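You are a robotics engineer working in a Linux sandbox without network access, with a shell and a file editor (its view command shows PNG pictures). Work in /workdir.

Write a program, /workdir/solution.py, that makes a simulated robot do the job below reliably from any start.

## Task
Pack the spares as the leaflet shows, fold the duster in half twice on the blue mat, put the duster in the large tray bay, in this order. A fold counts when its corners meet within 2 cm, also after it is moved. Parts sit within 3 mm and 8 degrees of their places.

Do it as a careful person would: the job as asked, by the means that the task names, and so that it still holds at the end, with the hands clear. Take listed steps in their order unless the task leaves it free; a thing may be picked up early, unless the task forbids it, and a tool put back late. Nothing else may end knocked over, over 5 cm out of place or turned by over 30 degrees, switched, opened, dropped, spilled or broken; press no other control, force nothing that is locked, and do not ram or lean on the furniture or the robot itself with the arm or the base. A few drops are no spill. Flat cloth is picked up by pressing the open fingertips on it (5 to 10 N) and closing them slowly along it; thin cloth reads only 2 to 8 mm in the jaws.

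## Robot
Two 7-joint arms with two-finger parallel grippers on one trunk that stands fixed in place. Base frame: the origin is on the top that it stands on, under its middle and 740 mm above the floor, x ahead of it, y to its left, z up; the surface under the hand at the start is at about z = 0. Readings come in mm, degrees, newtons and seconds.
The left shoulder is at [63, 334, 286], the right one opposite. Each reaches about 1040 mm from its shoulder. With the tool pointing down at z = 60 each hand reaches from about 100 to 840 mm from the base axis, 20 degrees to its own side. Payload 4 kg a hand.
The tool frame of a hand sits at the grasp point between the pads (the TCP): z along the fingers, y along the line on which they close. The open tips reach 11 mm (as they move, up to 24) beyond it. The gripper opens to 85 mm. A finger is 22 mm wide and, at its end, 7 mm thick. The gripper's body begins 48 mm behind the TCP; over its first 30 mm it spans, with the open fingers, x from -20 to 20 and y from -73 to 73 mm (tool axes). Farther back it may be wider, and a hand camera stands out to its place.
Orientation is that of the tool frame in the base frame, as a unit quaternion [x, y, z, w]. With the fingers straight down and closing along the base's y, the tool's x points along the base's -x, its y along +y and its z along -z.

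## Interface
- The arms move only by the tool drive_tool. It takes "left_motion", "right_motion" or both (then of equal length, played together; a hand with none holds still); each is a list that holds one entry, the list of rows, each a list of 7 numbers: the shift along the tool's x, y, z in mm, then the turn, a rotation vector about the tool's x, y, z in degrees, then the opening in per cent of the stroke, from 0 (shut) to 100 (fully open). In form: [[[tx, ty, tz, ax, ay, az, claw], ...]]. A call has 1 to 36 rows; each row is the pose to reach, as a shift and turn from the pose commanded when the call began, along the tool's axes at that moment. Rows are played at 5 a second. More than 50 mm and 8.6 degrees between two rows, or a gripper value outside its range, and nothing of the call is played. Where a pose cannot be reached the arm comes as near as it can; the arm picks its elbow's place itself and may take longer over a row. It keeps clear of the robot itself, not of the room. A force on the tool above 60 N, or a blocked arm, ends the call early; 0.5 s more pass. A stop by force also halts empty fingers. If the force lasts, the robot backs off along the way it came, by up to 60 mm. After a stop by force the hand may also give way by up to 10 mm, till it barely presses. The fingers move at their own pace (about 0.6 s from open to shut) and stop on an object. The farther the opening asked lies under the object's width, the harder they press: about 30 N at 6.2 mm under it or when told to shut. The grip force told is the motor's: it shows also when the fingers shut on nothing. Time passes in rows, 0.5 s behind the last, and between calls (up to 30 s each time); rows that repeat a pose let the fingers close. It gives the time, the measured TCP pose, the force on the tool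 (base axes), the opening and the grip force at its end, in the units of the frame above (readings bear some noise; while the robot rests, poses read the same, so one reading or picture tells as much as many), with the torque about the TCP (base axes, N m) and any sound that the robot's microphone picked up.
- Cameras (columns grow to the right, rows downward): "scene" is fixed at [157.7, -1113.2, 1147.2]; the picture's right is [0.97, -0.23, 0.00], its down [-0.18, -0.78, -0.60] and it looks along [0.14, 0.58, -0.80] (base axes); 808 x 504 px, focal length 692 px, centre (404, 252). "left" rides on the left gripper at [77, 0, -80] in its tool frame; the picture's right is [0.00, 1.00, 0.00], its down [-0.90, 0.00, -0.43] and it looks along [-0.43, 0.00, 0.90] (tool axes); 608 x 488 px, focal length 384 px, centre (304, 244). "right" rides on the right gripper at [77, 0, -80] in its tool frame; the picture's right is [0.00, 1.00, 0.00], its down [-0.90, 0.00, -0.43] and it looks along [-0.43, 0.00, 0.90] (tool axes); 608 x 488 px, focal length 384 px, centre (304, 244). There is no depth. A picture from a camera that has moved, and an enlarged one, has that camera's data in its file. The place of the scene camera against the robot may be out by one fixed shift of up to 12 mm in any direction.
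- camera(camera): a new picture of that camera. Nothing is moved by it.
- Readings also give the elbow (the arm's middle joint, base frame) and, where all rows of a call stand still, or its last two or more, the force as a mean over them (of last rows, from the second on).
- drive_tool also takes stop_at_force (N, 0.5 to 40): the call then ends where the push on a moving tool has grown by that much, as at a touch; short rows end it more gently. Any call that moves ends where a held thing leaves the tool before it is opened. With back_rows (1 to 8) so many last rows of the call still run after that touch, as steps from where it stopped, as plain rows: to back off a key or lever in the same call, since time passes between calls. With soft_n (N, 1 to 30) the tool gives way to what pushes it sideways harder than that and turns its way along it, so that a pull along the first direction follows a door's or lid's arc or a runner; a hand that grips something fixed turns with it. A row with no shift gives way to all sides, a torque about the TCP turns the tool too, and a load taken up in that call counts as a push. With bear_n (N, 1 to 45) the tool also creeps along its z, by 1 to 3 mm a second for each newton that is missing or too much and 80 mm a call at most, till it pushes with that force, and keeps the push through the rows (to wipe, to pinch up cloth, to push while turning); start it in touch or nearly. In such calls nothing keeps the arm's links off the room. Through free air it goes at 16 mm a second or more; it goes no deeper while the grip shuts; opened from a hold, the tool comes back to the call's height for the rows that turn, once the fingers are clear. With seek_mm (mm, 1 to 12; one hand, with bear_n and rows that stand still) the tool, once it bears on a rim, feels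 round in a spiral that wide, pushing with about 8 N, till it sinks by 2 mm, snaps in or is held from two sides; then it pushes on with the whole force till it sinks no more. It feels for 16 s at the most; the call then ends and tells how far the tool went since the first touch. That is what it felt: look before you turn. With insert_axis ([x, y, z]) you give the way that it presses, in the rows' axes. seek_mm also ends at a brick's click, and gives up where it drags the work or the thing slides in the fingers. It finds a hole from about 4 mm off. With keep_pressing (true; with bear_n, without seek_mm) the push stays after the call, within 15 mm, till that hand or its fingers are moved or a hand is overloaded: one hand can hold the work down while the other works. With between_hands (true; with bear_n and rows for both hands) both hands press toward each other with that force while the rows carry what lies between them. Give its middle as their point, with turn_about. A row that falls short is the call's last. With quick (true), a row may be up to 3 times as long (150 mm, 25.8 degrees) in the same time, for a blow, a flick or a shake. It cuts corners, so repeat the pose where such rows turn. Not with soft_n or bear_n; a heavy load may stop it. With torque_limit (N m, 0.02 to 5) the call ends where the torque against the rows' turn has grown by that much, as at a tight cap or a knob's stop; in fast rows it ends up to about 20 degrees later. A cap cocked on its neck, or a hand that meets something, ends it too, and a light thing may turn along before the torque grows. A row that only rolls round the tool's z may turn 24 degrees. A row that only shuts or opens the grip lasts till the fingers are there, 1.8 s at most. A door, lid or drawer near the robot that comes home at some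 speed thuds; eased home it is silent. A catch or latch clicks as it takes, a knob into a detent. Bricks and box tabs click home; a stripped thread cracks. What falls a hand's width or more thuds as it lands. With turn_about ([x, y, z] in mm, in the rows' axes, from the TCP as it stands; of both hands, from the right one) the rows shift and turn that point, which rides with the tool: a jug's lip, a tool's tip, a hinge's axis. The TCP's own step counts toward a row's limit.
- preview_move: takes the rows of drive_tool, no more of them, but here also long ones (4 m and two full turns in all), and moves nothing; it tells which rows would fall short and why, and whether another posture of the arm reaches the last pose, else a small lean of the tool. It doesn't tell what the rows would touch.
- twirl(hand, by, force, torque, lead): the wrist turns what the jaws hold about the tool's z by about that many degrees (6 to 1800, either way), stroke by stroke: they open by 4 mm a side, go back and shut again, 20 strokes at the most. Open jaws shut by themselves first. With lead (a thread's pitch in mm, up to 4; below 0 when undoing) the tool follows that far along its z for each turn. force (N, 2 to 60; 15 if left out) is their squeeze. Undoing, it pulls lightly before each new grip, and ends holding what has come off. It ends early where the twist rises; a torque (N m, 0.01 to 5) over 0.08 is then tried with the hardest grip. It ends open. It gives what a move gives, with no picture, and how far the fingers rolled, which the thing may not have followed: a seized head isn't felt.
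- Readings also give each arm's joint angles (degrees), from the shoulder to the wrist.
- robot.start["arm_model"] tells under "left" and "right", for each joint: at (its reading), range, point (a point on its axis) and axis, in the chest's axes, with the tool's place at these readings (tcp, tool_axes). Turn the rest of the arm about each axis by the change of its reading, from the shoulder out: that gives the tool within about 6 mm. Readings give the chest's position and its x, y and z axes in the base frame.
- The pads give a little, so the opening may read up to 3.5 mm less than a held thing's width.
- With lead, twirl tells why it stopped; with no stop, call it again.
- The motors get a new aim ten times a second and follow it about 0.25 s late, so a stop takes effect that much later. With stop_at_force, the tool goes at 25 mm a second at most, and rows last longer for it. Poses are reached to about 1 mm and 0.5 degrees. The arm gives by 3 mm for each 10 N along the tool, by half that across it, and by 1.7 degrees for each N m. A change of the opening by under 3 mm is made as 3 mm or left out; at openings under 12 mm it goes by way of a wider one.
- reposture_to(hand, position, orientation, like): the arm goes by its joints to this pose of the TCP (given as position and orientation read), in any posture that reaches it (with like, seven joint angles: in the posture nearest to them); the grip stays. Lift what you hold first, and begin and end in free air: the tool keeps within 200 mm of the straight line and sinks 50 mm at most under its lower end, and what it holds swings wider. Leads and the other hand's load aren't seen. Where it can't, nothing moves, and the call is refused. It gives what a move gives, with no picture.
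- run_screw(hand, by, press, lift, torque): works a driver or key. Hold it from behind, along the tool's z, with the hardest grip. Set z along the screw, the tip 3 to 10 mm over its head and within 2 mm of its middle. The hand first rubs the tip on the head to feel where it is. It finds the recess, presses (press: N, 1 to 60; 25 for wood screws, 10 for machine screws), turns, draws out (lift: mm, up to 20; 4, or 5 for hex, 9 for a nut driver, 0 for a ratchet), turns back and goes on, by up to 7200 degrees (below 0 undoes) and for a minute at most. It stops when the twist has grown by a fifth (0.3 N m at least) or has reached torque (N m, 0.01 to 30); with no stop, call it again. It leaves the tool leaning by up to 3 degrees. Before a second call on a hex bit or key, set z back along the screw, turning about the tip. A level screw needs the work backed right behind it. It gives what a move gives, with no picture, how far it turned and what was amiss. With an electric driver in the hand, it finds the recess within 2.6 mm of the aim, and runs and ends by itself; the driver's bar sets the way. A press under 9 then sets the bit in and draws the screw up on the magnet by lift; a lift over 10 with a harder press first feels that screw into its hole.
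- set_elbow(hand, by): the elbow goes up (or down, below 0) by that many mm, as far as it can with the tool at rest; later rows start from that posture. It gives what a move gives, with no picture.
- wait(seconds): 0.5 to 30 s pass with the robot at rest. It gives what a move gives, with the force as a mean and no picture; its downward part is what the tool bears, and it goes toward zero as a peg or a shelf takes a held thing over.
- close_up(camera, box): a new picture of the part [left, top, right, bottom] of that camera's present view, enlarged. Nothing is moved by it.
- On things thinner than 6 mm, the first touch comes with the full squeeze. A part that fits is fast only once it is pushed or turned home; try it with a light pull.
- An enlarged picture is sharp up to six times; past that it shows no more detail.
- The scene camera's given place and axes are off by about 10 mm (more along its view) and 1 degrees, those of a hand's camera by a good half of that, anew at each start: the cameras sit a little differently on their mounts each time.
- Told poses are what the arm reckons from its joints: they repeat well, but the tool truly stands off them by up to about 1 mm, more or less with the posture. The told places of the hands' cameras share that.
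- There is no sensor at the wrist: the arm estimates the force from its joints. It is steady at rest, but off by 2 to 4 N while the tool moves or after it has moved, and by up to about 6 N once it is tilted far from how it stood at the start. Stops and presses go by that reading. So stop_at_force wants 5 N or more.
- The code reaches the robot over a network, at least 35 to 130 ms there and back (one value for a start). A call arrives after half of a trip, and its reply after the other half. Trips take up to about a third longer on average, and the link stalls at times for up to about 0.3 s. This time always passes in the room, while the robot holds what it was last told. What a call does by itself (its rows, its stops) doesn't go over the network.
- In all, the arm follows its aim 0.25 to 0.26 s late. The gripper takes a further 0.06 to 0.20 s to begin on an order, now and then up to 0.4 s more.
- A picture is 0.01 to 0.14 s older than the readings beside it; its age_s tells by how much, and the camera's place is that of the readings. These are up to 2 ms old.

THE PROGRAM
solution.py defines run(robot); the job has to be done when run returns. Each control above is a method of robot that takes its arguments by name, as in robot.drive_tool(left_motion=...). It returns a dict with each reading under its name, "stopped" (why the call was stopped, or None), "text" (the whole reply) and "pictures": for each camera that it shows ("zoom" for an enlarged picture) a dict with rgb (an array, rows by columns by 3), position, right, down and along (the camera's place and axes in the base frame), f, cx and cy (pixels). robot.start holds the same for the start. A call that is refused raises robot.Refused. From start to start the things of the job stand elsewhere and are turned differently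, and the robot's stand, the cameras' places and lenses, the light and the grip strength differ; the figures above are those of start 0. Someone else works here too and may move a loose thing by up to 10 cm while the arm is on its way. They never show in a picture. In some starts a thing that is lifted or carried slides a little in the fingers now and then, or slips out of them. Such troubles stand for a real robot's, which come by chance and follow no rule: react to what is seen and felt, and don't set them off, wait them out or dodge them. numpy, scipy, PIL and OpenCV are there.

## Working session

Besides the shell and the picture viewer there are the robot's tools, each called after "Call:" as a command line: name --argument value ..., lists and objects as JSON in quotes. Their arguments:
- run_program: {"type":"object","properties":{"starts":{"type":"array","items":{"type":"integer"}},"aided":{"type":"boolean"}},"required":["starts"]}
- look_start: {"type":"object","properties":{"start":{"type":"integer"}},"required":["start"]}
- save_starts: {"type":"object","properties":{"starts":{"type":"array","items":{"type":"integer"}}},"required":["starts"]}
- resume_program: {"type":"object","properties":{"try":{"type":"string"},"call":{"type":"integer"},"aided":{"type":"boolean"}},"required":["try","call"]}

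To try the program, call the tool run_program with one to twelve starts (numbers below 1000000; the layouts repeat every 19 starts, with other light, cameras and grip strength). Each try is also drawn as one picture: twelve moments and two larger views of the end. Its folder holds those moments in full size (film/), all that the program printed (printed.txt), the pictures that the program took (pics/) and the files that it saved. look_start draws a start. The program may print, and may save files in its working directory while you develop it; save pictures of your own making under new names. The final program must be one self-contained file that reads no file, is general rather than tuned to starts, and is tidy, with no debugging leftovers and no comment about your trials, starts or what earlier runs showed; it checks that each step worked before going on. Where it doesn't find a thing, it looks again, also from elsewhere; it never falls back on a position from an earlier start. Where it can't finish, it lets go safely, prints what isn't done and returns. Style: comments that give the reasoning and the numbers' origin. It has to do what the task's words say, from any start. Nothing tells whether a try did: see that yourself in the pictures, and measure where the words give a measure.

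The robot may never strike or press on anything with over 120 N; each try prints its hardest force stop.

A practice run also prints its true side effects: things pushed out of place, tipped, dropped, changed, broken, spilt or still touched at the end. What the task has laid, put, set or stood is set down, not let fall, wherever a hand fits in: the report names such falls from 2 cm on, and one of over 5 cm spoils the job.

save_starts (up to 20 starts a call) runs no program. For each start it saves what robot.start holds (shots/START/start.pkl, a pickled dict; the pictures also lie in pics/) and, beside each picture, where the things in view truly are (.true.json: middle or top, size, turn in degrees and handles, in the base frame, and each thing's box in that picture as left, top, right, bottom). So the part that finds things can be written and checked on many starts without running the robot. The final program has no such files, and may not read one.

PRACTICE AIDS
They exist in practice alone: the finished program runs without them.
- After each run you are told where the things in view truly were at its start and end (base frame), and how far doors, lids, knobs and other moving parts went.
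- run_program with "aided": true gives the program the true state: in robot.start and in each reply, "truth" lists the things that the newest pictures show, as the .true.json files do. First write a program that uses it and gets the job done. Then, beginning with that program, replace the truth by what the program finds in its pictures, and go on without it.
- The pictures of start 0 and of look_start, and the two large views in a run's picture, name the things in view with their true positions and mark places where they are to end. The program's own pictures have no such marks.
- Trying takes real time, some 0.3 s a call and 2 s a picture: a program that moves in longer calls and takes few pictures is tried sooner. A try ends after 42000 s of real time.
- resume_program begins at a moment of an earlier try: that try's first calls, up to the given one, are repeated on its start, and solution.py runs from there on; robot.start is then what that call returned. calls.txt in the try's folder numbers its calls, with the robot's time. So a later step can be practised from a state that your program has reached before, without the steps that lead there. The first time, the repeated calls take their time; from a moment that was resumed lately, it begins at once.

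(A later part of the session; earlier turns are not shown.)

```bash
cd /workdir; cat dev/src/c_move.py dev/src/d_bench.py
```

```text
# --------------------------------------------------------------------------- motion

def tip_length(gap):
    """How far the fingertips stand beyond the TCP: the linkage draws them back as the jaws open."""
    return float(np.interp(gap, (0, 20, 45, 60, STROKE), (24, 24, 21.5, 18, 11)))


class Pose:
    """A TCP pose. At yaw 0 the jaws close along the base's y, and the camera is always on the side
    yaw + 180. `lean` is a level vector: where the fingers point, and by how many degrees off plumb.
    The wrists can turn from yaw -30 to 300, so yaws are never wrapped."""

    def __init__(self, place, yaw, lean=np.zeros(3), gap=None):
        self.place, self.yaw, self.lean, self.gap = np.array(place, float), yaw, np.array(lean, float), gap

    @property
    def turn(self):
        tip = Rotation.from_rotvec(np.cross(self.lean, UP), degrees=True)
        return tip * Rotation.from_euler("z", self.yaw, degrees=True) * Rotation.from_quat([0, 1, 0, 0])

    def but(self, **changes):
        return Pose(**{**vars(self), **changes})

    def shifted(self, d):
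        return self.but(place=self.place + d)

    def toward(self, other, t):
        mix = [a + t * (b - a) for a, b in zip((self.place, self.yaw, self.lean), (other.place, other.yaw, other.lean))]
        return Pose(*mix, other.gap)

    def eased(self, hand, way=None):
        """Near its own foot the arm can't hold the tool plumb, as the elbow folds only so far. Lean the
        fingers toward `way` (by default toward the foot) until the wrist is far enough out."""
        way = unit(at_height(SHOULDER[hand] - self.place, 0)) if way is None else way
        for extra in np.arange(0, 45, 0.5):
            pose = self.but(lean=self.lean + extra * way)
            if np.linalg.norm(pose.place - pose.turn.apply(WRIST * UP) - SHOULDER[hand]) >= FOLDED_ARM:
                break
        return pose

    @staticmethod
    def of_tips(tips, yaw, lean, gap):
        """The pose that has the middle between the fingertips at `tips`."""
        pose = Pose(tips, yaw, lean, gap)
        return pose.shifted(-pose.turn.apply(tip_length(gap) * UP))

    @staticmethod
    def looking(target, distance, yaw, slant=0.0, gap=0.0):
        """The pose whose camera looks at `target`, `slant` degrees off straight down."""
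        pose = Pose(target, yaw, (CAMERA_TILT - slant) * heading(yaw + 180), gap)
        axis = np.array([-np.sin(np.radians(CAMERA_TILT)), 0, np.cos(np.radians(CAMERA_TILT))])
        return pose.shifted(-pose.turn.apply(distance * axis + CAMERA_AT))


class Arms:
    """Absolute moves on top of drive_tool, whose rows count from the pose last commanded."""

    def __init__(self, robot):
        self.robot, self.now = robot, robot.start
        self.aim, self.unsure = {}, set()
        for hand in HANDS:
            self.aim[hand] = self.measured(hand, 0.0).but(gap=min(self.width(hand), STROKE))

    def measured(self, hand, near=None):
        turn = Rotation.from_quat(self.now[hand + "_orientation"])
        axis = turn.apply(UP)
        lean = unit(at_height(axis, 0)) * np.degrees(np.arccos(np.clip(-axis[2], -1, 1)))
        yaw = bearing((Rotation.from_rotvec(np.cross(UP, lean), degrees=True) * turn).apply([-1, 0, 0]))
        near = self.aim[hand].yaw if near is None else near
        gap = self.aim[hand].gap if hand in self.aim else None
        return Pose(self.now[hand + "_position"], near + wrap(yaw - near), lean, gap)

    def width(self, hand):
        return self.now[hand + "_gripper_width"]

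    def force(self, hand):
        return np.array(self.now[hand + "_contact_force"], float)

    def motions(self, rows):
        """{hand: [Pose, ...]} as the robot takes it: along the tool's axes, from the pose last commanded."""
        motions = {}
        for hand, poses in rows.items():
            back = self.aim[hand].turn.inv()
            motions[hand + "_motion"] = [[
                [*back.apply(p.place - self.aim[hand].place).tolist(),
                 *(back * p.turn).as_rotvec(degrees=True).tolist(),
                 float(np.clip((p.gap or 0) / STROKE * 100, 0, 100))] for p in poses]]
        return motions

    def can(self, rows):
        """Whether the arms could pass through {hand: [Pose, ...]}, by the robot's own reckoning."""
        return "fall short" not in self.robot.preview_move(**self.motions(rows))["text"]

    def play(self, rows, **options):
        """Drive through {hand: [Pose, ...]}. True if every row was played and reached."""
        for first in range(0, len(next(iter(rows.values()))), 36):
            chunk = {hand: poses[first:first + 36] for hand, poses in rows.items()}
            self.now = self.robot.drive_tool(**self.motions(chunk), **options)
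            done = not self.now["stopped"]
            for hand, poses in chunk.items():
                self.aim[hand] = poses[-1]
                there = self.measured(hand)
                off = np.linalg.norm(there.place - poses[-1].place)
                twist = np.degrees((there.turn.inv() * poses[-1].turn).magnitude())
                loaded = np.linalg.norm(self.force(hand)) > 5
                # After a stop or a press the robot's aim is only roughly known, and a loaded arm gives:
                # take the reading for it, and once more when the hand is next in free air.
                if self.now["stopped"] or "bear_n" in options or off > 8 or twist > 3:
                    self.aim[hand] = there
                    self.unsure.add(hand)
                    done = done and ("bear_n" in options or (off < 15 and twist < 5))
                elif not loaded and (hand in self.unsure or off > 2.5 or twist > 1):
                    self.aim[hand] = there
                    self.unsure.discard(hand)
            if not done:
                return False
        return True

    def go(self, step=45.0, ease=None, **ways):
        """Straight lines through the waypoints given as left= and right=, `step` mm a row. Other
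        keywords go to drive_tool. A waypoint without a gap keeps the jaws as they are."""
        options = {k: ways.pop(k) for k in list(ways) if k not in HANDS}
        ways = {hand: way if isinstance(way, list) else [way] for hand, way in ways.items()}
        rows = {hand: [self.aim[hand]] for hand in ways}
        for goals in zip(*ways.values()):
            legs = {}
            for hand, goal in zip(ways, goals):
                start = rows[hand][-1]
                legs[hand] = start, goal.but(gap=start.gap if goal.gap is None else goal.gap).eased(hand, ease)
            # A row may turn by 8.6 degrees; 6.5 leaves room for the easing on the way.
            count = int(np.ceil(max(max(np.linalg.norm(a.place - b.place) / step,
                                        (abs(a.yaw - b.yaw) + np.linalg.norm(a.lean - b.lean)) / 6.5, 0.1)
                                    for a, b in legs.values())))
            while True:
                new = {hand: [a] + [a.toward(b, k / count).eased(hand, ease) for k in range(1, count + 1)]
                       for hand, (a, b) in legs.items()}
                jerk = max((p.turn.inv() * q.turn).magnitude() for r in new.values() for p, q in zip(r, r[1:]))
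                if np.degrees(jerk) < 8.3 or count > 100:
                    break
                count += 1 + count // 4
            for hand in ways:
                rows[hand] += new[hand][1:]
        return self.play({hand: r[1:] for hand, r in rows.items()}, **options)

    def reposture(self, hand, pose, joints):
        """Go there by the joints, into the posture nearest to these angles, if the robot finds a way."""
        try:
            self.now = self.robot.reposture_to(hand=hand, position=pose.place.tolist(),
                                               orientation=pose.turn.as_quat().tolist(), like=joints)
        except self.robot.Refused:
            return
        self.aim[hand] = self.measured(hand, pose.yaw)

    def settle(self, hand, pose):
        """Go there and take out what the joints' friction leaves over, about a millimetre."""
        self.go(30.0, **{hand: pose})
        for _ in range(2):
            there = self.measured(hand)
            if np.linalg.norm((there.place - pose.place)[:2]) < 0.4:
                break
            self.aim[hand] = there
            self.go(**{hand: pose})

    def jaws(self, steps=1, **gaps):
        self.play({hand: [self.aim[hand].but(gap=self.aim[hand].gap + (gap - self.aim[hand].gap) * k / steps)
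                          for k in range(1, steps + 1)] for hand, gap in gaps.items()})

    def lift(self, z, *hands, step=30.0):
        """Straight up to that height, for those of the hands that are lower."""
        ways = {h: self.aim[h].but(place=at_height(self.aim[h].place, z)) for h in hands if self.aim[h].place[2] < z}
        return self.go(step, **ways) if ways else True

    def touch(self, hand, depth, force=5.0):
        """Sink by `depth` at most, until something is felt. True if it was."""
        self.go(3.0, stop_at_force=force, **{hand: self.aim[hand].shifted(-depth * UP)})
        return "force" in (self.now["stopped"] or "")


# --------------------------------------------------------------------------- the bench

PARKED = {"left": Pose((220, 110, 330), 135), "right": Pose((420, -470, 330), 135)}
ELBOW_UP = {"left": [54, -5, 0, 107, 0, 78, -2], "right": [-21, 10, 0, 91, 0, 79, -21]}   # joints there, with the rolls at 0
HOVER = 165.0   # TCP height from which what lies under the tool shows clear of the fingers and their load


class Bench:
    """The robot with what it has learnt about its cameras and the table."""

    def __init__(self, robot):
        self.robot, self.arms = robot, Arms(robot)
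        self.mount = {hand: np.zeros(6) for hand in HANDS}
        self.white = {hand: np.ones(3) for hand in HANDS}
        self.tray = self.mat = None

    def look(self, hand, pose=None):
        if pose is not None:
            self.arms.go(**{hand: pose})
        picture = self.robot.camera(camera=hand)["pictures"][hand]
        return View(picture, self.mount[hand], self.white[hand])

    def park(self, hand):
        """Up and back toward the arm's own side, in one line: a stretched arm can't go straight up.
        Work near its foot can wind the upper arm round, which would cost it reach; that is undone here."""
        arms, pose = self.arms, PARKED[hand]
        if np.linalg.norm(arms.aim[hand].place - pose.place) > 5:
            arms.go(**{hand: pose})
        if abs(np.subtract(arms.now[hand + "_joint angles"], ELBOW_UP[hand])).max() > 35:
            arms.reposture(hand, pose, ELBOW_UP[hand])

    def find_tray(self):
        """Look over the right arm's part of the table until the tray shows."""
        for x, y in ((400, -430), (480, -300), (420, -600), (300, -560), (560, -460)):
            tray = self.look("right", Pose((x, y, 330), 135)).tray()
            if tray is not None:
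                self.tray = tray
                return
        raise Trouble("the tray was not found")

    def rings(self, view, reach, spares=RINGED):
        """Sightings of those empty holders that lie clear of the picture's edge and the fingers."""
        found = []
        for spare in spares:
            x, y = view.project(self.tray(*spare.seat, RING_TOP / 2))
            if 35 < x < 573 and 35 < y < (255 if abs(x - 304) < 150 else 300):
                centre, quality = view.holder(spare, self.tray, reach)
                if quality > 0.4:
                    found.append((view, spare, view.project(centre)))
        return found

    def learn_tray(self):
        """Find the tray. Its grey floor tells the right camera's colour cast, its rings the true mount."""
        self.find_tray()
        # Near and far, turned and shifted: only so do a mount's shift and its twist come apart.
        views = [self.look("right", Pose(self.tray(u, v, z), self.tray.yaw + yaw)) for u, v, z, yaw in
                 ((-30, 30, 300, 180), (-20, 90, 170, 180), (-30, 70, 160, 265), (40, 110, 290, 265), (-30, 110, 170, 90))]
        floor = np.concatenate([view.plan(view.rgb, Frame(self.tray(u, -10), 0), TRAY_FLOOR, 16, 2).reshape(-1, 3)
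                                for view in views for u in (-55, 55)])
        grey = np.median(floor[floor.min(axis=1) > 75], axis=0)   # not the fingers, nor outside the picture
        self.white["right"] = grey / grey[1]
        for view in views:
            view.set_white(self.white["right"])
        for reach in (20, 5):
            seen = [s for view in views for s in self.rings(view, reach)]
            if len(seen) < 10:
                return False
            self.mount["right"], self.tray, miss = fit_mount(
                views, lambda tray: [view.project(tray(*spare.seat, (TRAY_FLOOR + RING_TOP) / 2)) - px for view, spare, px in seen],
                self.tray, self.mount["right"])
        log("calibrated right", self.mount["right"], len(seen), miss, self.tray.centre, self.tray.yaw)
        return miss < 0.6

    def learn_mat(self):
        """Find the mat, with its u toward the tray. Its blue and its edges calibrate the left camera."""
        for x, y in ((130, -110), (300, -100), (200, 50), (250, -220)):
            view = self.look("left", Pose.looking((x, y, 0), 480, 135))
            if (mat := view.mat()) is not None:
                break
        else:
            return False
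        toward = bearing(self.tray.centre - mat.centre)
        self.mat = mat = Frame(mat.centre, toward + wrap(mat.yaw - toward, 90))
        blue = np.median(view.rgb[view.colour("mat") > 0.9], axis=0)
        self.white["left"] = blue / blue[1] / np.exp((-0.31, 0, 0.26))   # the mat's own colour under white light
        views = [self.look("left", Pose.looking(mat(u, v), distance, mat.yaw + yaw, slant)) for u, v, distance, yaw, slant in
                 ((-40, 40, 480, 180, 0), (-110, 150, 240, 180, 25), (-70, 90, 330, 100, 20), (90, 110, 250, 180, 5), (20, 90, 400, 260, 10))]
        for reach in (25, 6):
            seen = [(view, k, view.mat_edge(Frame(self.mat.centre, self.mat.yaw + k), reach)) for view in views for k in (0, 90, 180, 270)]
            if sum(len(px) for _, _, px in seen) < 60:
                return False
            self.mount["left"], self.mat, miss = fit_mount(
                views, lambda mat: [(Frame(mat.centre, mat.yaw + k).local(view.hit(px, MAT_TOP))[:, 0] - MAT_HALF)
                                    * view.f / view.place[2] for view, k, px in seen], self.mat, self.mount["left"])
        log("calibrated left", self.mount["left"], sum(len(px) for _, _, px in seen), miss, self.mat.centre, self.mat.yaw, show=True)
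        return miss < 0.6

    def get_bearings(self):
        self.arms.jaws(left=0, right=0)   # shut fingers hide least of the picture
        self.park("left")
        if not any(self.learn_tray() for _ in range(3)):
            raise Trouble("the right camera could not be calibrated on the tray's rings")
        self.park("right")
        if not any(self.learn_mat() for _ in range(3)):
            raise Trouble("the blue mat was not found")
        self.park("left")
```

```bash
cd /workdir; cat dev/src/a_head.py dev/src/f_outline.py dev/src/z_run.py; cat dev/dv.py dev/cl.py
```

```text
"""Pack the spares, fold the duster twice on the mat and lay it in the large tray bay.

Lengths are in mm and angles in degrees. Sizes of the things are their catalogue sizes;
where the things stand is always read from the pictures of the two hand cameras.
"""
import cv2
import numpy as np
from scipy import ndimage
from scipy.optimize import least_squares
from scipy.spatial.transform import Rotation

HANDS = ("left", "right")
UP = np.array([0.0, 0.0, 1.0])
STROKE = 85.0                              # full opening of the jaws
CAMERA_AT = np.array([77.0, 0.0, -80.0])   # hand camera in the tool frame
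CAMERA_TILT = 25.5                         # its axis against the tool's: asin(0.43)
WRIST = 310.0                              # TCP to the centre of the wrist
SHOULDER = {"left": np.array([63.0, 334, 286]), "right": np.array([63.0, -334, 286])}
FOLDED_ARM = 262.0                         # least shoulder-to-wrist span the elbow allows

# The tray in its own frame: u along the rows of holders, v from the bay to the holders.
TRAY_HALF = (113.0, 165.0)
TRAY_FLOOR, TRAY_RIM = 4.0, 24.0
BAY_CENTRE = (0.0, -64.0)
DIVIDER = 31.0                             # v of the wall between the bay and the holders
RING_TOP, RING_WALL = 20.0, 3.0
MAT_HALF, MAT_TOP = 190.0, 3.0
DUSTER = 270.0                             # side of the open duster


class Spare:
    """A part. `bands` are its stretches as (colour, width, (from height, to height)), the telling one
    first; `tips` is the height above its foot at which the fingertips hold it; `seat` is its holder
    in the tray frame and `holder` that holder's colour."""

    def __init__(self, name, size, height, bands, tips, seat, holder):
        self.name, self.size, self.height, self.bands = name, size, height, bands
        self.tips, self.seat, self.holder = tips, seat, holder
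        self.colour, _, self.band = bands[0]
        self.boxy = size[0] != size[1]
        self.two_headed = bands[0][0] == bands[-1][0]   # both ends look alike from afar
        self.radius = np.hypot(*size) / 2 if self.boxy else size[0] / 2
        self.play = 1.0 if self.boxy else 1.5     # between it and its holder, each side
        self.skin, self.normals, self.paint = self.sample()
        self.colours = np.array([colour for colour, _, _ in bands])[self.paint]

    def sample(self):
        """Some 300 evenly spread points of the surface, with their normals and their band's number."""
        x, y, z = grid = np.mgrid[-20:20, -20:20, -2:66] + 0.5
        solid = np.zeros(x.shape, int)
        for k, (_, width, (low, high)) in enumerate(self.bands):
            across = (abs(x) < width / 2) & (abs(y) < self.size[1] / 2) if self.boxy else np.hypot(x, y) < width / 2
            solid[across & (low < z) & (z < high)] = k + 1
        slope = -np.array(np.gradient(ndimage.gaussian_filter(np.float32(solid > 0), 1.0)))
        shell = np.flatnonzero((solid > 0) & ~ndimage.binary_erosion(solid > 0))
        chosen = np.random.default_rng(0).permutation(shell)[:300]
        normals = slope.reshape(3, -1).T[chosen]
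        normals /= np.linalg.norm(normals, axis=1, keepdims=True) + 1e-9
        return grid.reshape(3, -1).T[chosen] + normals / 2, normals, solid.ravel()[chosen] - 1


def nozzle(colour, u):
    return Spare(colour + " nozzle", (18, 18), 46, ((colour, 18, (13, 31)), ("amber", 18, (0, 13))), 19, (u, 65), colour)


# In the order of the leaflet's steps 2 to 7, each with the holder that the leaflet shows.
SPARES = (
    Spare("oil dropper", (30, 30), 74, (("amber", 30, (1, 47)), ("amber", 23, (47, 52)), ("plain", 16, (52, 64))),
          26, (-81, 129), "amber"),
    Spare("grease pot", (36, 36), 32, (("blue", 36, (24, 32)), ("plain", 34, (0, 24))), 20, (-27, 129), "blue"),
    Spare("test wire spool", (33, 33), 34, (("black", 33, (32, 34)), ("copper", 30, (2, 32)), ("black", 33, (0, 2))),
          20, (27, 129), "brown"),
    Spare("fuse pack", (36, 22), 32, (("plain", 36, (0, 32)),), 19, (81, 129), "bright"),
    Spare("spare sensor", (22, 22), 46, (("black", 22, (36, 46)), ("plain", 21, (0, 36))), 22, (81, 65), "black"),
    nozzle("green", 27), nozzle("yellow", -27), nozzle("red", -81),
)
RINGED = tuple(s for s in SPARES if s.holder in ("amber", "blue", "green", "yellow", "red"))   # these mark the tray


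class Trouble(Exception):
    """A step that could not be finished."""


def heading(angle):
    a = np.radians(angle)
    return np.array([np.cos(a), np.sin(a), 0.0])


def bearing(d):
    return np.degrees(np.arctan2(d[1], d[0]))


def wrap(angle, period=360.0):
    return (angle + period / 2) % period - period / 2


def unit(d):
    return d / max(np.linalg.norm(d), 1e-9)


def at_height(p, z):
    return np.array([p[0], p[1], z], float)


class Frame:
    """A place and a turn on the table; calling it maps (u, v, z) to the base frame."""

    def __init__(self, centre, yaw):
        self.centre, self.yaw = at_height(centre, 0), float(yaw)
        self.u, self.v = heading(yaw), heading(yaw + 90)

    def __call__(self, u, v, z=0.0):
        u, v, z = (np.asarray(x, float)[..., None] for x in (u, v, z))
        return self.centre + u * self.u + v * self.v + z * UP

    def local(self, p):
        d = np.asarray(p, float)[..., :2] - self.centre[:2]
        return np.stack([d @ self.u[:2], d @ self.v[:2]], -1)


# --------------------------------------------------------------------------- the duster's shape

class Corner:
    """A tip of the silhouette: where it is, the ways its two edges run, the angle between them, and
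    how like a square corner of one flat layer it is (0 to 1). A place on a hem may stand in for the
    corner that lies `short` mm farther on."""

    def __init__(self, place, edges, angle, clean, short=0.0):
        self.place, self.edges, self.angle, self.clean, self.short = place, edges, angle, clean, short


class Outline:
    """The duster's silhouette on the level z: `points` in the base frame, anticlockwise, a millimetre apart."""
    HALF = 400

    def __init__(self, view, z):
        self.view, self.frame = view, Frame(view.place, 0)
        cover = np.uint8(self.plan(view.colour("orange"), z) > 0.5)
        blobs = cv2.findContours(cv2.morphologyEx(cover, cv2.MORPH_OPEN, np.ones((3, 3), np.uint8)),
                                 cv2.RETR_EXTERNAL, cv2.CHAIN_APPROX_NONE)[0]
        blob = max(blobs, key=cv2.contourArea, default=None)
        self.area = 0.0 if blob is None else cv2.contourArea(blob)
        if self.area < 3500:   # the oil dropper has its colour too, but even a tight wad is larger
            self.area = 0.0
            return
        self.mask = cv2.drawContours(np.zeros_like(cover), [blob], 0, 1, -1) > 0
        ring = blob[:, 0, ::-1] - float(self.HALF)
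        ring = ring if cv2.contourArea(np.float32(ring), oriented=True) > 0 else ring[::-1]
        ring = ndimage.gaussian_filter1d(ring, 1.2, axis=0, mode="wrap")
        run = np.r_[0, np.cumsum(np.linalg.norm(np.diff(ring, axis=0), axis=1))]
        self.points = self.frame(*(np.interp(np.arange(run[-1]), run, x) for x in ring.T), z)
        self.middle = self.frame(*(np.argwhere(self.mask).mean(axis=0) - self.HALF), z)
        x, y = view.project(self.points).T
        # Shut fingers reach up to row 310 in the middle of the picture, their knuckles to row 420.
        self.whole = bool(np.all((abs(x - 304) < 298) & (y > 5) & (y < np.clip(250 + abs(x - 304), 304, 410))))
        # Where the cloth slopes, its nap shines pale; the edge of a layer casts a shadow.
        depth, light = (cv2.GaussianBlur(self.plan(image, z), (0, 0), 1.5) for image in (view.rg - view.bg, view.light))
        self.flat = self.mask & (depth > np.percentile(depth[self.mask], 85) - 0.22) & (np.hypot(*np.gradient(light)) < 0.02)

    def plan(self, image, z):
        return self.view.plan(image, self.frame, z, self.HALF, 1.0)

    def likeness(self, place, inward, angle, radius):
        """How well the cloth round `place` agrees with a flat wedge of that angle: overlap over union."""
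        u, v = np.mgrid[-radius:radius + 1, -radius:radius + 1]
        near = np.hypot(u, v) < radius
        wedge = near & (abs(wrap(bearing((u, v)) - inward)) < angle / 2)
        a, b = np.round(self.frame.local(place)).astype(int) + self.HALF
        mask, flat = (np.pad(m, radius)[a:a + len(u), b:b + len(u)] for m in (self.mask, self.flat))
        return (flat & wedge).sum() / (mask & near | wedge).sum()

    def corners(self):
        ahead, back = (np.roll(self.points, k, axis=0) - self.points for k in (-26, 26))
        angles = (bearing(back.T) - bearing(ahead.T)) % 360
        found = []
        for i in np.flatnonzero((angles == ndimage.minimum_filter1d(angles, 41, mode="wrap")) & (angles < 135)):
            ring = np.roll(self.points, -i, axis=0)
            found.append(Corner(ring[0], [unit(ring[40 * k] - ring[6 * k]) for k in (1, -1)], angles[i],
                                self.likeness(ring[0], bearing(ahead[i]) + angles[i] / 2, 90, 50)))
        return found

    def pairs(self):
        """Places that two hands might take: any two tips, or a clean corner and a place far along its hem.
        The corner at that hem's end is often doubled over, and only falls open if it is left free."""
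        corners = self.corners()
        pairs = [(a, b) for a in corners for b in corners if a is not b]
        for corner in (c for c in corners if c.clean > 0.6):
            ring = np.roll(self.points, -np.linalg.norm(self.points - corner.place, axis=1).argmin(), axis=0)
            for k in (1, -1):
                end, held = ring[240 * k % len(ring)], ring[220 * k % len(ring)]
                if np.linalg.norm(end - corner.place) > 232 and self.straight(corner.place, end):
                    back = unit(ring[190 * k] - end)
                    stand_in = Corner(end, [back], 180, self.likeness(held, bearing(back) - 90 * k, 180, 32), DUSTER - 240)
                    pairs += [(corner, stand_in), (stand_in, corner)]
        return pairs

    def straight(self, a, b):
        """Whether the silhouette runs straight from a to b."""
        along = a + np.linspace(0.1, 0.9, 17)[:, None] * (b - a)
        return np.linalg.norm(along[:, None] - self.points, axis=2).min(axis=1).max() < 12

    def edge(self, near, inward):
        """The place by `near` where a finger that comes along `inward` meets the silhouette."""
        way = Frame(near, bearing(inward))
        x, y = way.local(self.points).T
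        met = x[(abs(y) < 11) & (abs(x) < 45)]
        return way(np.median(met) if len(met) else 0.0, 0, near[2])

    def quad(self, yaw):
        """Corners of the four straight lines that fit it best, anticlockwise from the one nearest to yaw + 45."""
        centre, _, turn = cv2.minAreaRect(np.float32(self.points[:, :2]))
        lines = []
        for k in range(4):
            side = Frame(centre, yaw + wrap(turn - yaw, 90) + 90 * k)
            x, y = side.local(self.points).T
            on = self.points[(x > 0.5 * x.max()) & (abs(y) < 0.75 * abs(y).max()), :2]
            dx, dy, x0, y0 = cv2.fitLine(np.float32(on), cv2.DIST_L1, 0, 0.01, 0.001).ravel()
            lines.append((dy, -dx, dx * y0 - dy * x0))
        meets = np.cross(lines, np.roll(lines, -1, axis=0))
        return np.c_[meets[:, :2] / meets[:, 2:], np.full(4, self.points[0, 2])]

    def misfit(self, quad):
        """How far each corner of the quad is from the silhouette, and the silhouette at worst from its sides."""
        sides = np.float32(quad[:, :2])
        return (np.linalg.norm(quad[:, None] - self.points, axis=2).min(axis=1),
                max(abs(cv2.pointPolygonTest(sides, (float(x), float(y)), True)) for x, y, _ in self.points[::3]))


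def layers_at(view, frame):
    """Of a stack that fills the quarter u, v < 0 of `frame`: the corner of its top layer, and the corner
    that shows farthest from it, each as (u, v). The edge of a layer shows on the next one as a thin dark line."""
    half, step = 70, 0.5
    cover = np.uint8(view.plan(view.colour("orange"), frame, frame.centre[2] + 7, half, step) > 0.5)
    inner = np.float32(cv2.erode(cover, np.ones((7, 7), np.uint8)))
    light = view.plan(view.light + view.rg / 2, frame, frame.centre[2] + 7, half, step) * inner
    wide, fine = (cv2.GaussianBlur(light, (0, 0), s) / (cv2.GaussianBlur(inner, (0, 0), s) + 1e-6) for s in (5, 1))
    # Averaged along either hem, the line has no gaps where the layers touch, and the grain is down to 0.005.
    lines = np.max([ndimage.gaussian_filter((wide - fine) * inner, blur) for blur in ((9, 0), (0, 9))], axis=0)
    marks, _ = ndimage.label(lines > 0.019, np.ones((3, 3)))
    spans = np.array([0] + [np.hypot(a.stop - a.start, b.stop - b.start) * step for a, b in ndimage.find_objects(marks)])
    free = (cover > 0) & (spans[marks] < 18)
    # Rays from well inside end where the top layer does.
    ways, reach = np.array([heading(a)[:2] for a in np.arange(0, 91)]), np.arange(0, 100, step)
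    cells = (-48 + ways[:, None] * reach[:, None] + half) / step
    ends = ndimage.median_filter(reach[ndimage.map_coordinates(free, cells.T, order=0).argmin(axis=0)], 5)
    rim = -48 + ways * ends[:, None]
    cloth = np.argwhere(cover) * step - half
    top, tips = rim[rim.sum(axis=1).argmax()], cloth[(cloth @ [[1, 1, 0.4], [0.4, 1, 1]]).argmax(axis=0)]
    return top, tips[np.linalg.norm(tips - top, axis=1).argmax()]


def lengths(quad):
    """Of a quad's sides: far, left, near, right."""
    return np.linalg.norm(quad - np.roll(quad, -1, axis=0), axis=1)


def log(*words, show=False, snap=0):
    pass


def run(robot):
    bench = Bench(robot)
    bench.get_bearings()
    Packer(bench).pack_all()
import sys,os,pickle,re; sys.path.insert(0,'/workdir/dev')
import numpy as np, importlib, main
importlib.reload(main)
np.set_printoptions(precision=1,suppress=True,linewidth=170)
def fmt(w):
    if isinstance(w,(float,np.floating)): return f'{w:.2f}'.rstrip('0').rstrip('.')
    return str(w)
LOG=[]; BENCH=[]
SNAP=[None]
def log(*w,show=False,snap=0):
    if snap and SNAP[0]: w=(*w,SNAP[0](w[0],snap))
    s=' '.join(map(fmt,w)); LOG.append(s)
    with open('log.txt','a') as f: f.write(f'[{CALLS[0]}] '+s+'\n')
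    if (show and not QUIET) or VERBOSE: print(s)
    if BENCH and BENCH[0].tray is not None:
        b=BENCH[0]; pickle.dump(dict(mount=b.mount,white=b.white,tray=(b.tray.centre,b.tray.yaw),mat=b.mat and (b.mat.centre,b.mat.yaw)),open('bench.pkl','wb'))
VERBOSE=False; QUIET=False; CALLS=[0]
main.log=log
_init=main.Bench.__init__
class Counted:
    def __init__(s,r): s._r=r
    def __getattr__(s,k):
        a=getattr(s._r,k)
        if not callable(a) or k=='Refused': return a
        def f(*x,**y):
            CALLS[0]+=1; r=a(*x,**y)
            if 'left_joint angles' in r:
                with open('joints.txt','a') as fj: fj.write(f"{CALLS[0]} "+' | '.join(' '.join(f'{x:.0f}' for x in (*r[h+'_position'],))+' : '+' '.join(f'{x:.0f}' for x in r[h+'_joint angles']) for h in main.HANDS)+'\n')
            if k=='drive_tool':
                st=r['stopped']; note=[]
                if st and 'as was asked' not in st: note.append(st[:150])
                for h in main.HANDS:
                    F=np.array(r[h+'_contact_force'])
                    if np.linalg.norm(F)>12: note.append(f'{h} F {F}')
                    if r[h+'_elbow'][2]<260: note.append(f"{h} elbow {r[h+'_elbow']}")
                note+=[f'{q}: {str(r[q])[:100]}' for q in r if not q.startswith(('stops so far','left_','right_','chest','time_s','text','truth','pictures','stopped','left joints allow','right joints allow'))]
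                if note: log('  !!',*note)
            return r
        return f
def init(s,robot): _init(s,Counted(robot)); BENCH[:]=[s]
main.Bench.__init__=init
def start_no(): return int(re.search(r'start(\d+)',os.getcwd()).group(1))
def restore(robot,run,call=0):
    """Bench with the calibration of an earlier try, for resume_program"""
    b=main.Bench(robot); d=pickle.load(open(f'/workdir/runs/{run}/bench.pkl','rb')); CALLS[0]=call
    b.mount,b.white,b.tray=d['mount'],d['white'],main.Frame(*d['tray']); b.mat=d['mat'] and main.Frame(*d['mat'])
    return b
_play=main.Arms.play
def play(s,rows,**o):
    ok=_play(s,rows,**o)
    if not ok and not s.now['stopped']: log('  !! short',*[(h[0],(s.measured(h).place-r[-1].place).round().tolist()) for h,r in rows.items()])
    return ok
main.Arms.play=play
"""dev: tiles of every duster outline with truth, choices"""
import sys; sys.path.insert(0,'/workdir/dev')
import dv, pickle, numpy as np, cv2; from dv import main
from main import *
from PIL import Image
TILES=[]; DATA=[]; TRUTH=[None]; MAT=[None]
def px(p):
    u,v=MAT[0].local(p).T; return np.stack([(290-v)*.5,(250-u)*.5],-1).round().astype(int)
def tile(view):
    m=MAT[0]; u,v=np.meshgrid(250-np.arange(230)*2.,290-np.arange(210)*2.,indexing='ij')
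    if m.local(view.place)[0]>260: u=u+220; v=v-120
    q=view.project(m(u,v,5)).astype(np.float32)
    return np.ascontiguousarray(np.clip(cv2.remap(view.rgb,q[...,0],q[...,1],cv2.INTER_LINEAR),0,255).astype(np.uint8))
def save():
    if TILES: Image.fromarray(np.hstack(TILES)).save('tiles.png')
    pickle.dump(DATA,open('looks.pkl','wb'))
_look=Bench.look
def look(s,hand,pose=None):
    if pose is not None: s.arms.go(**{hand:pose})
    r=s.robot.camera(camera=hand); TRUTH[0]=next((t for t in r.get('truth',[]) if t['name']=='duster'),None)
    return View(r['pictures'][hand],s.mount[hand],s.white[hand])
Bench.look=look
def spread_of(C): return max(np.linalg.norm(a-b) for a in C for b in C)
_view_of=Folder.view_of
_view_tail=Folder.view_tail
def view_of(s,hand=None,place=None,height=None):
    o=_view_of(s,hand,place,height) if hand else _view_tail(s); MAT[0]=s.mat; t=tile(o.view); T=TRUTH[0]; C=None
    if T and 'own_corners' in T:
        C=np.array(T['own_corners']); main.log(' truth',' '.join(','.join(str(int(round(x))) for x in c) for c in np.c_[s.mat.local(C),C[:,2]]),f'|{spread_of(C):.0f}',T['lies_open'])
        for p in px(C+(s.mat.u*-220+s.mat.v*120)*(s.mat.local(o.view.place)[0]>260)): cv2.circle(t,tuple(map(int,p)),2,(0,255,0),-1)
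    cv2.putText(t,f"{dv.start_no()}:{dv.CALLS[0]} {o.area/729:.0f}%",(2,11),0,.4,(255,255,255),1,cv2.LINE_AA)
    TILES.append(t); DATA.append((dv.CALLS[0],C,T and T.get('lies_open'),list(s.sure),list(s.used))); save()
    return o
Folder.view_of=view_of; Folder.view_tail=view_of
_pinch=Folder.pinch
def pinch(s,grips,*a,**k):
    if TILES:
        for h,g in grips.items():
            c=g.place+g.turn.apply(22*UP); d=heading(g.yaw+90)*g.gap/2
            cv2.line(TILES[-1],*[tuple(map(int,px(c+k*d))) for k in(1,-1)],(0,255,255) if h=='left' else (255,0,255),1)
        save()
    return _pinch(s,grips,*a,**k)
Folder.pinch=pinch
```

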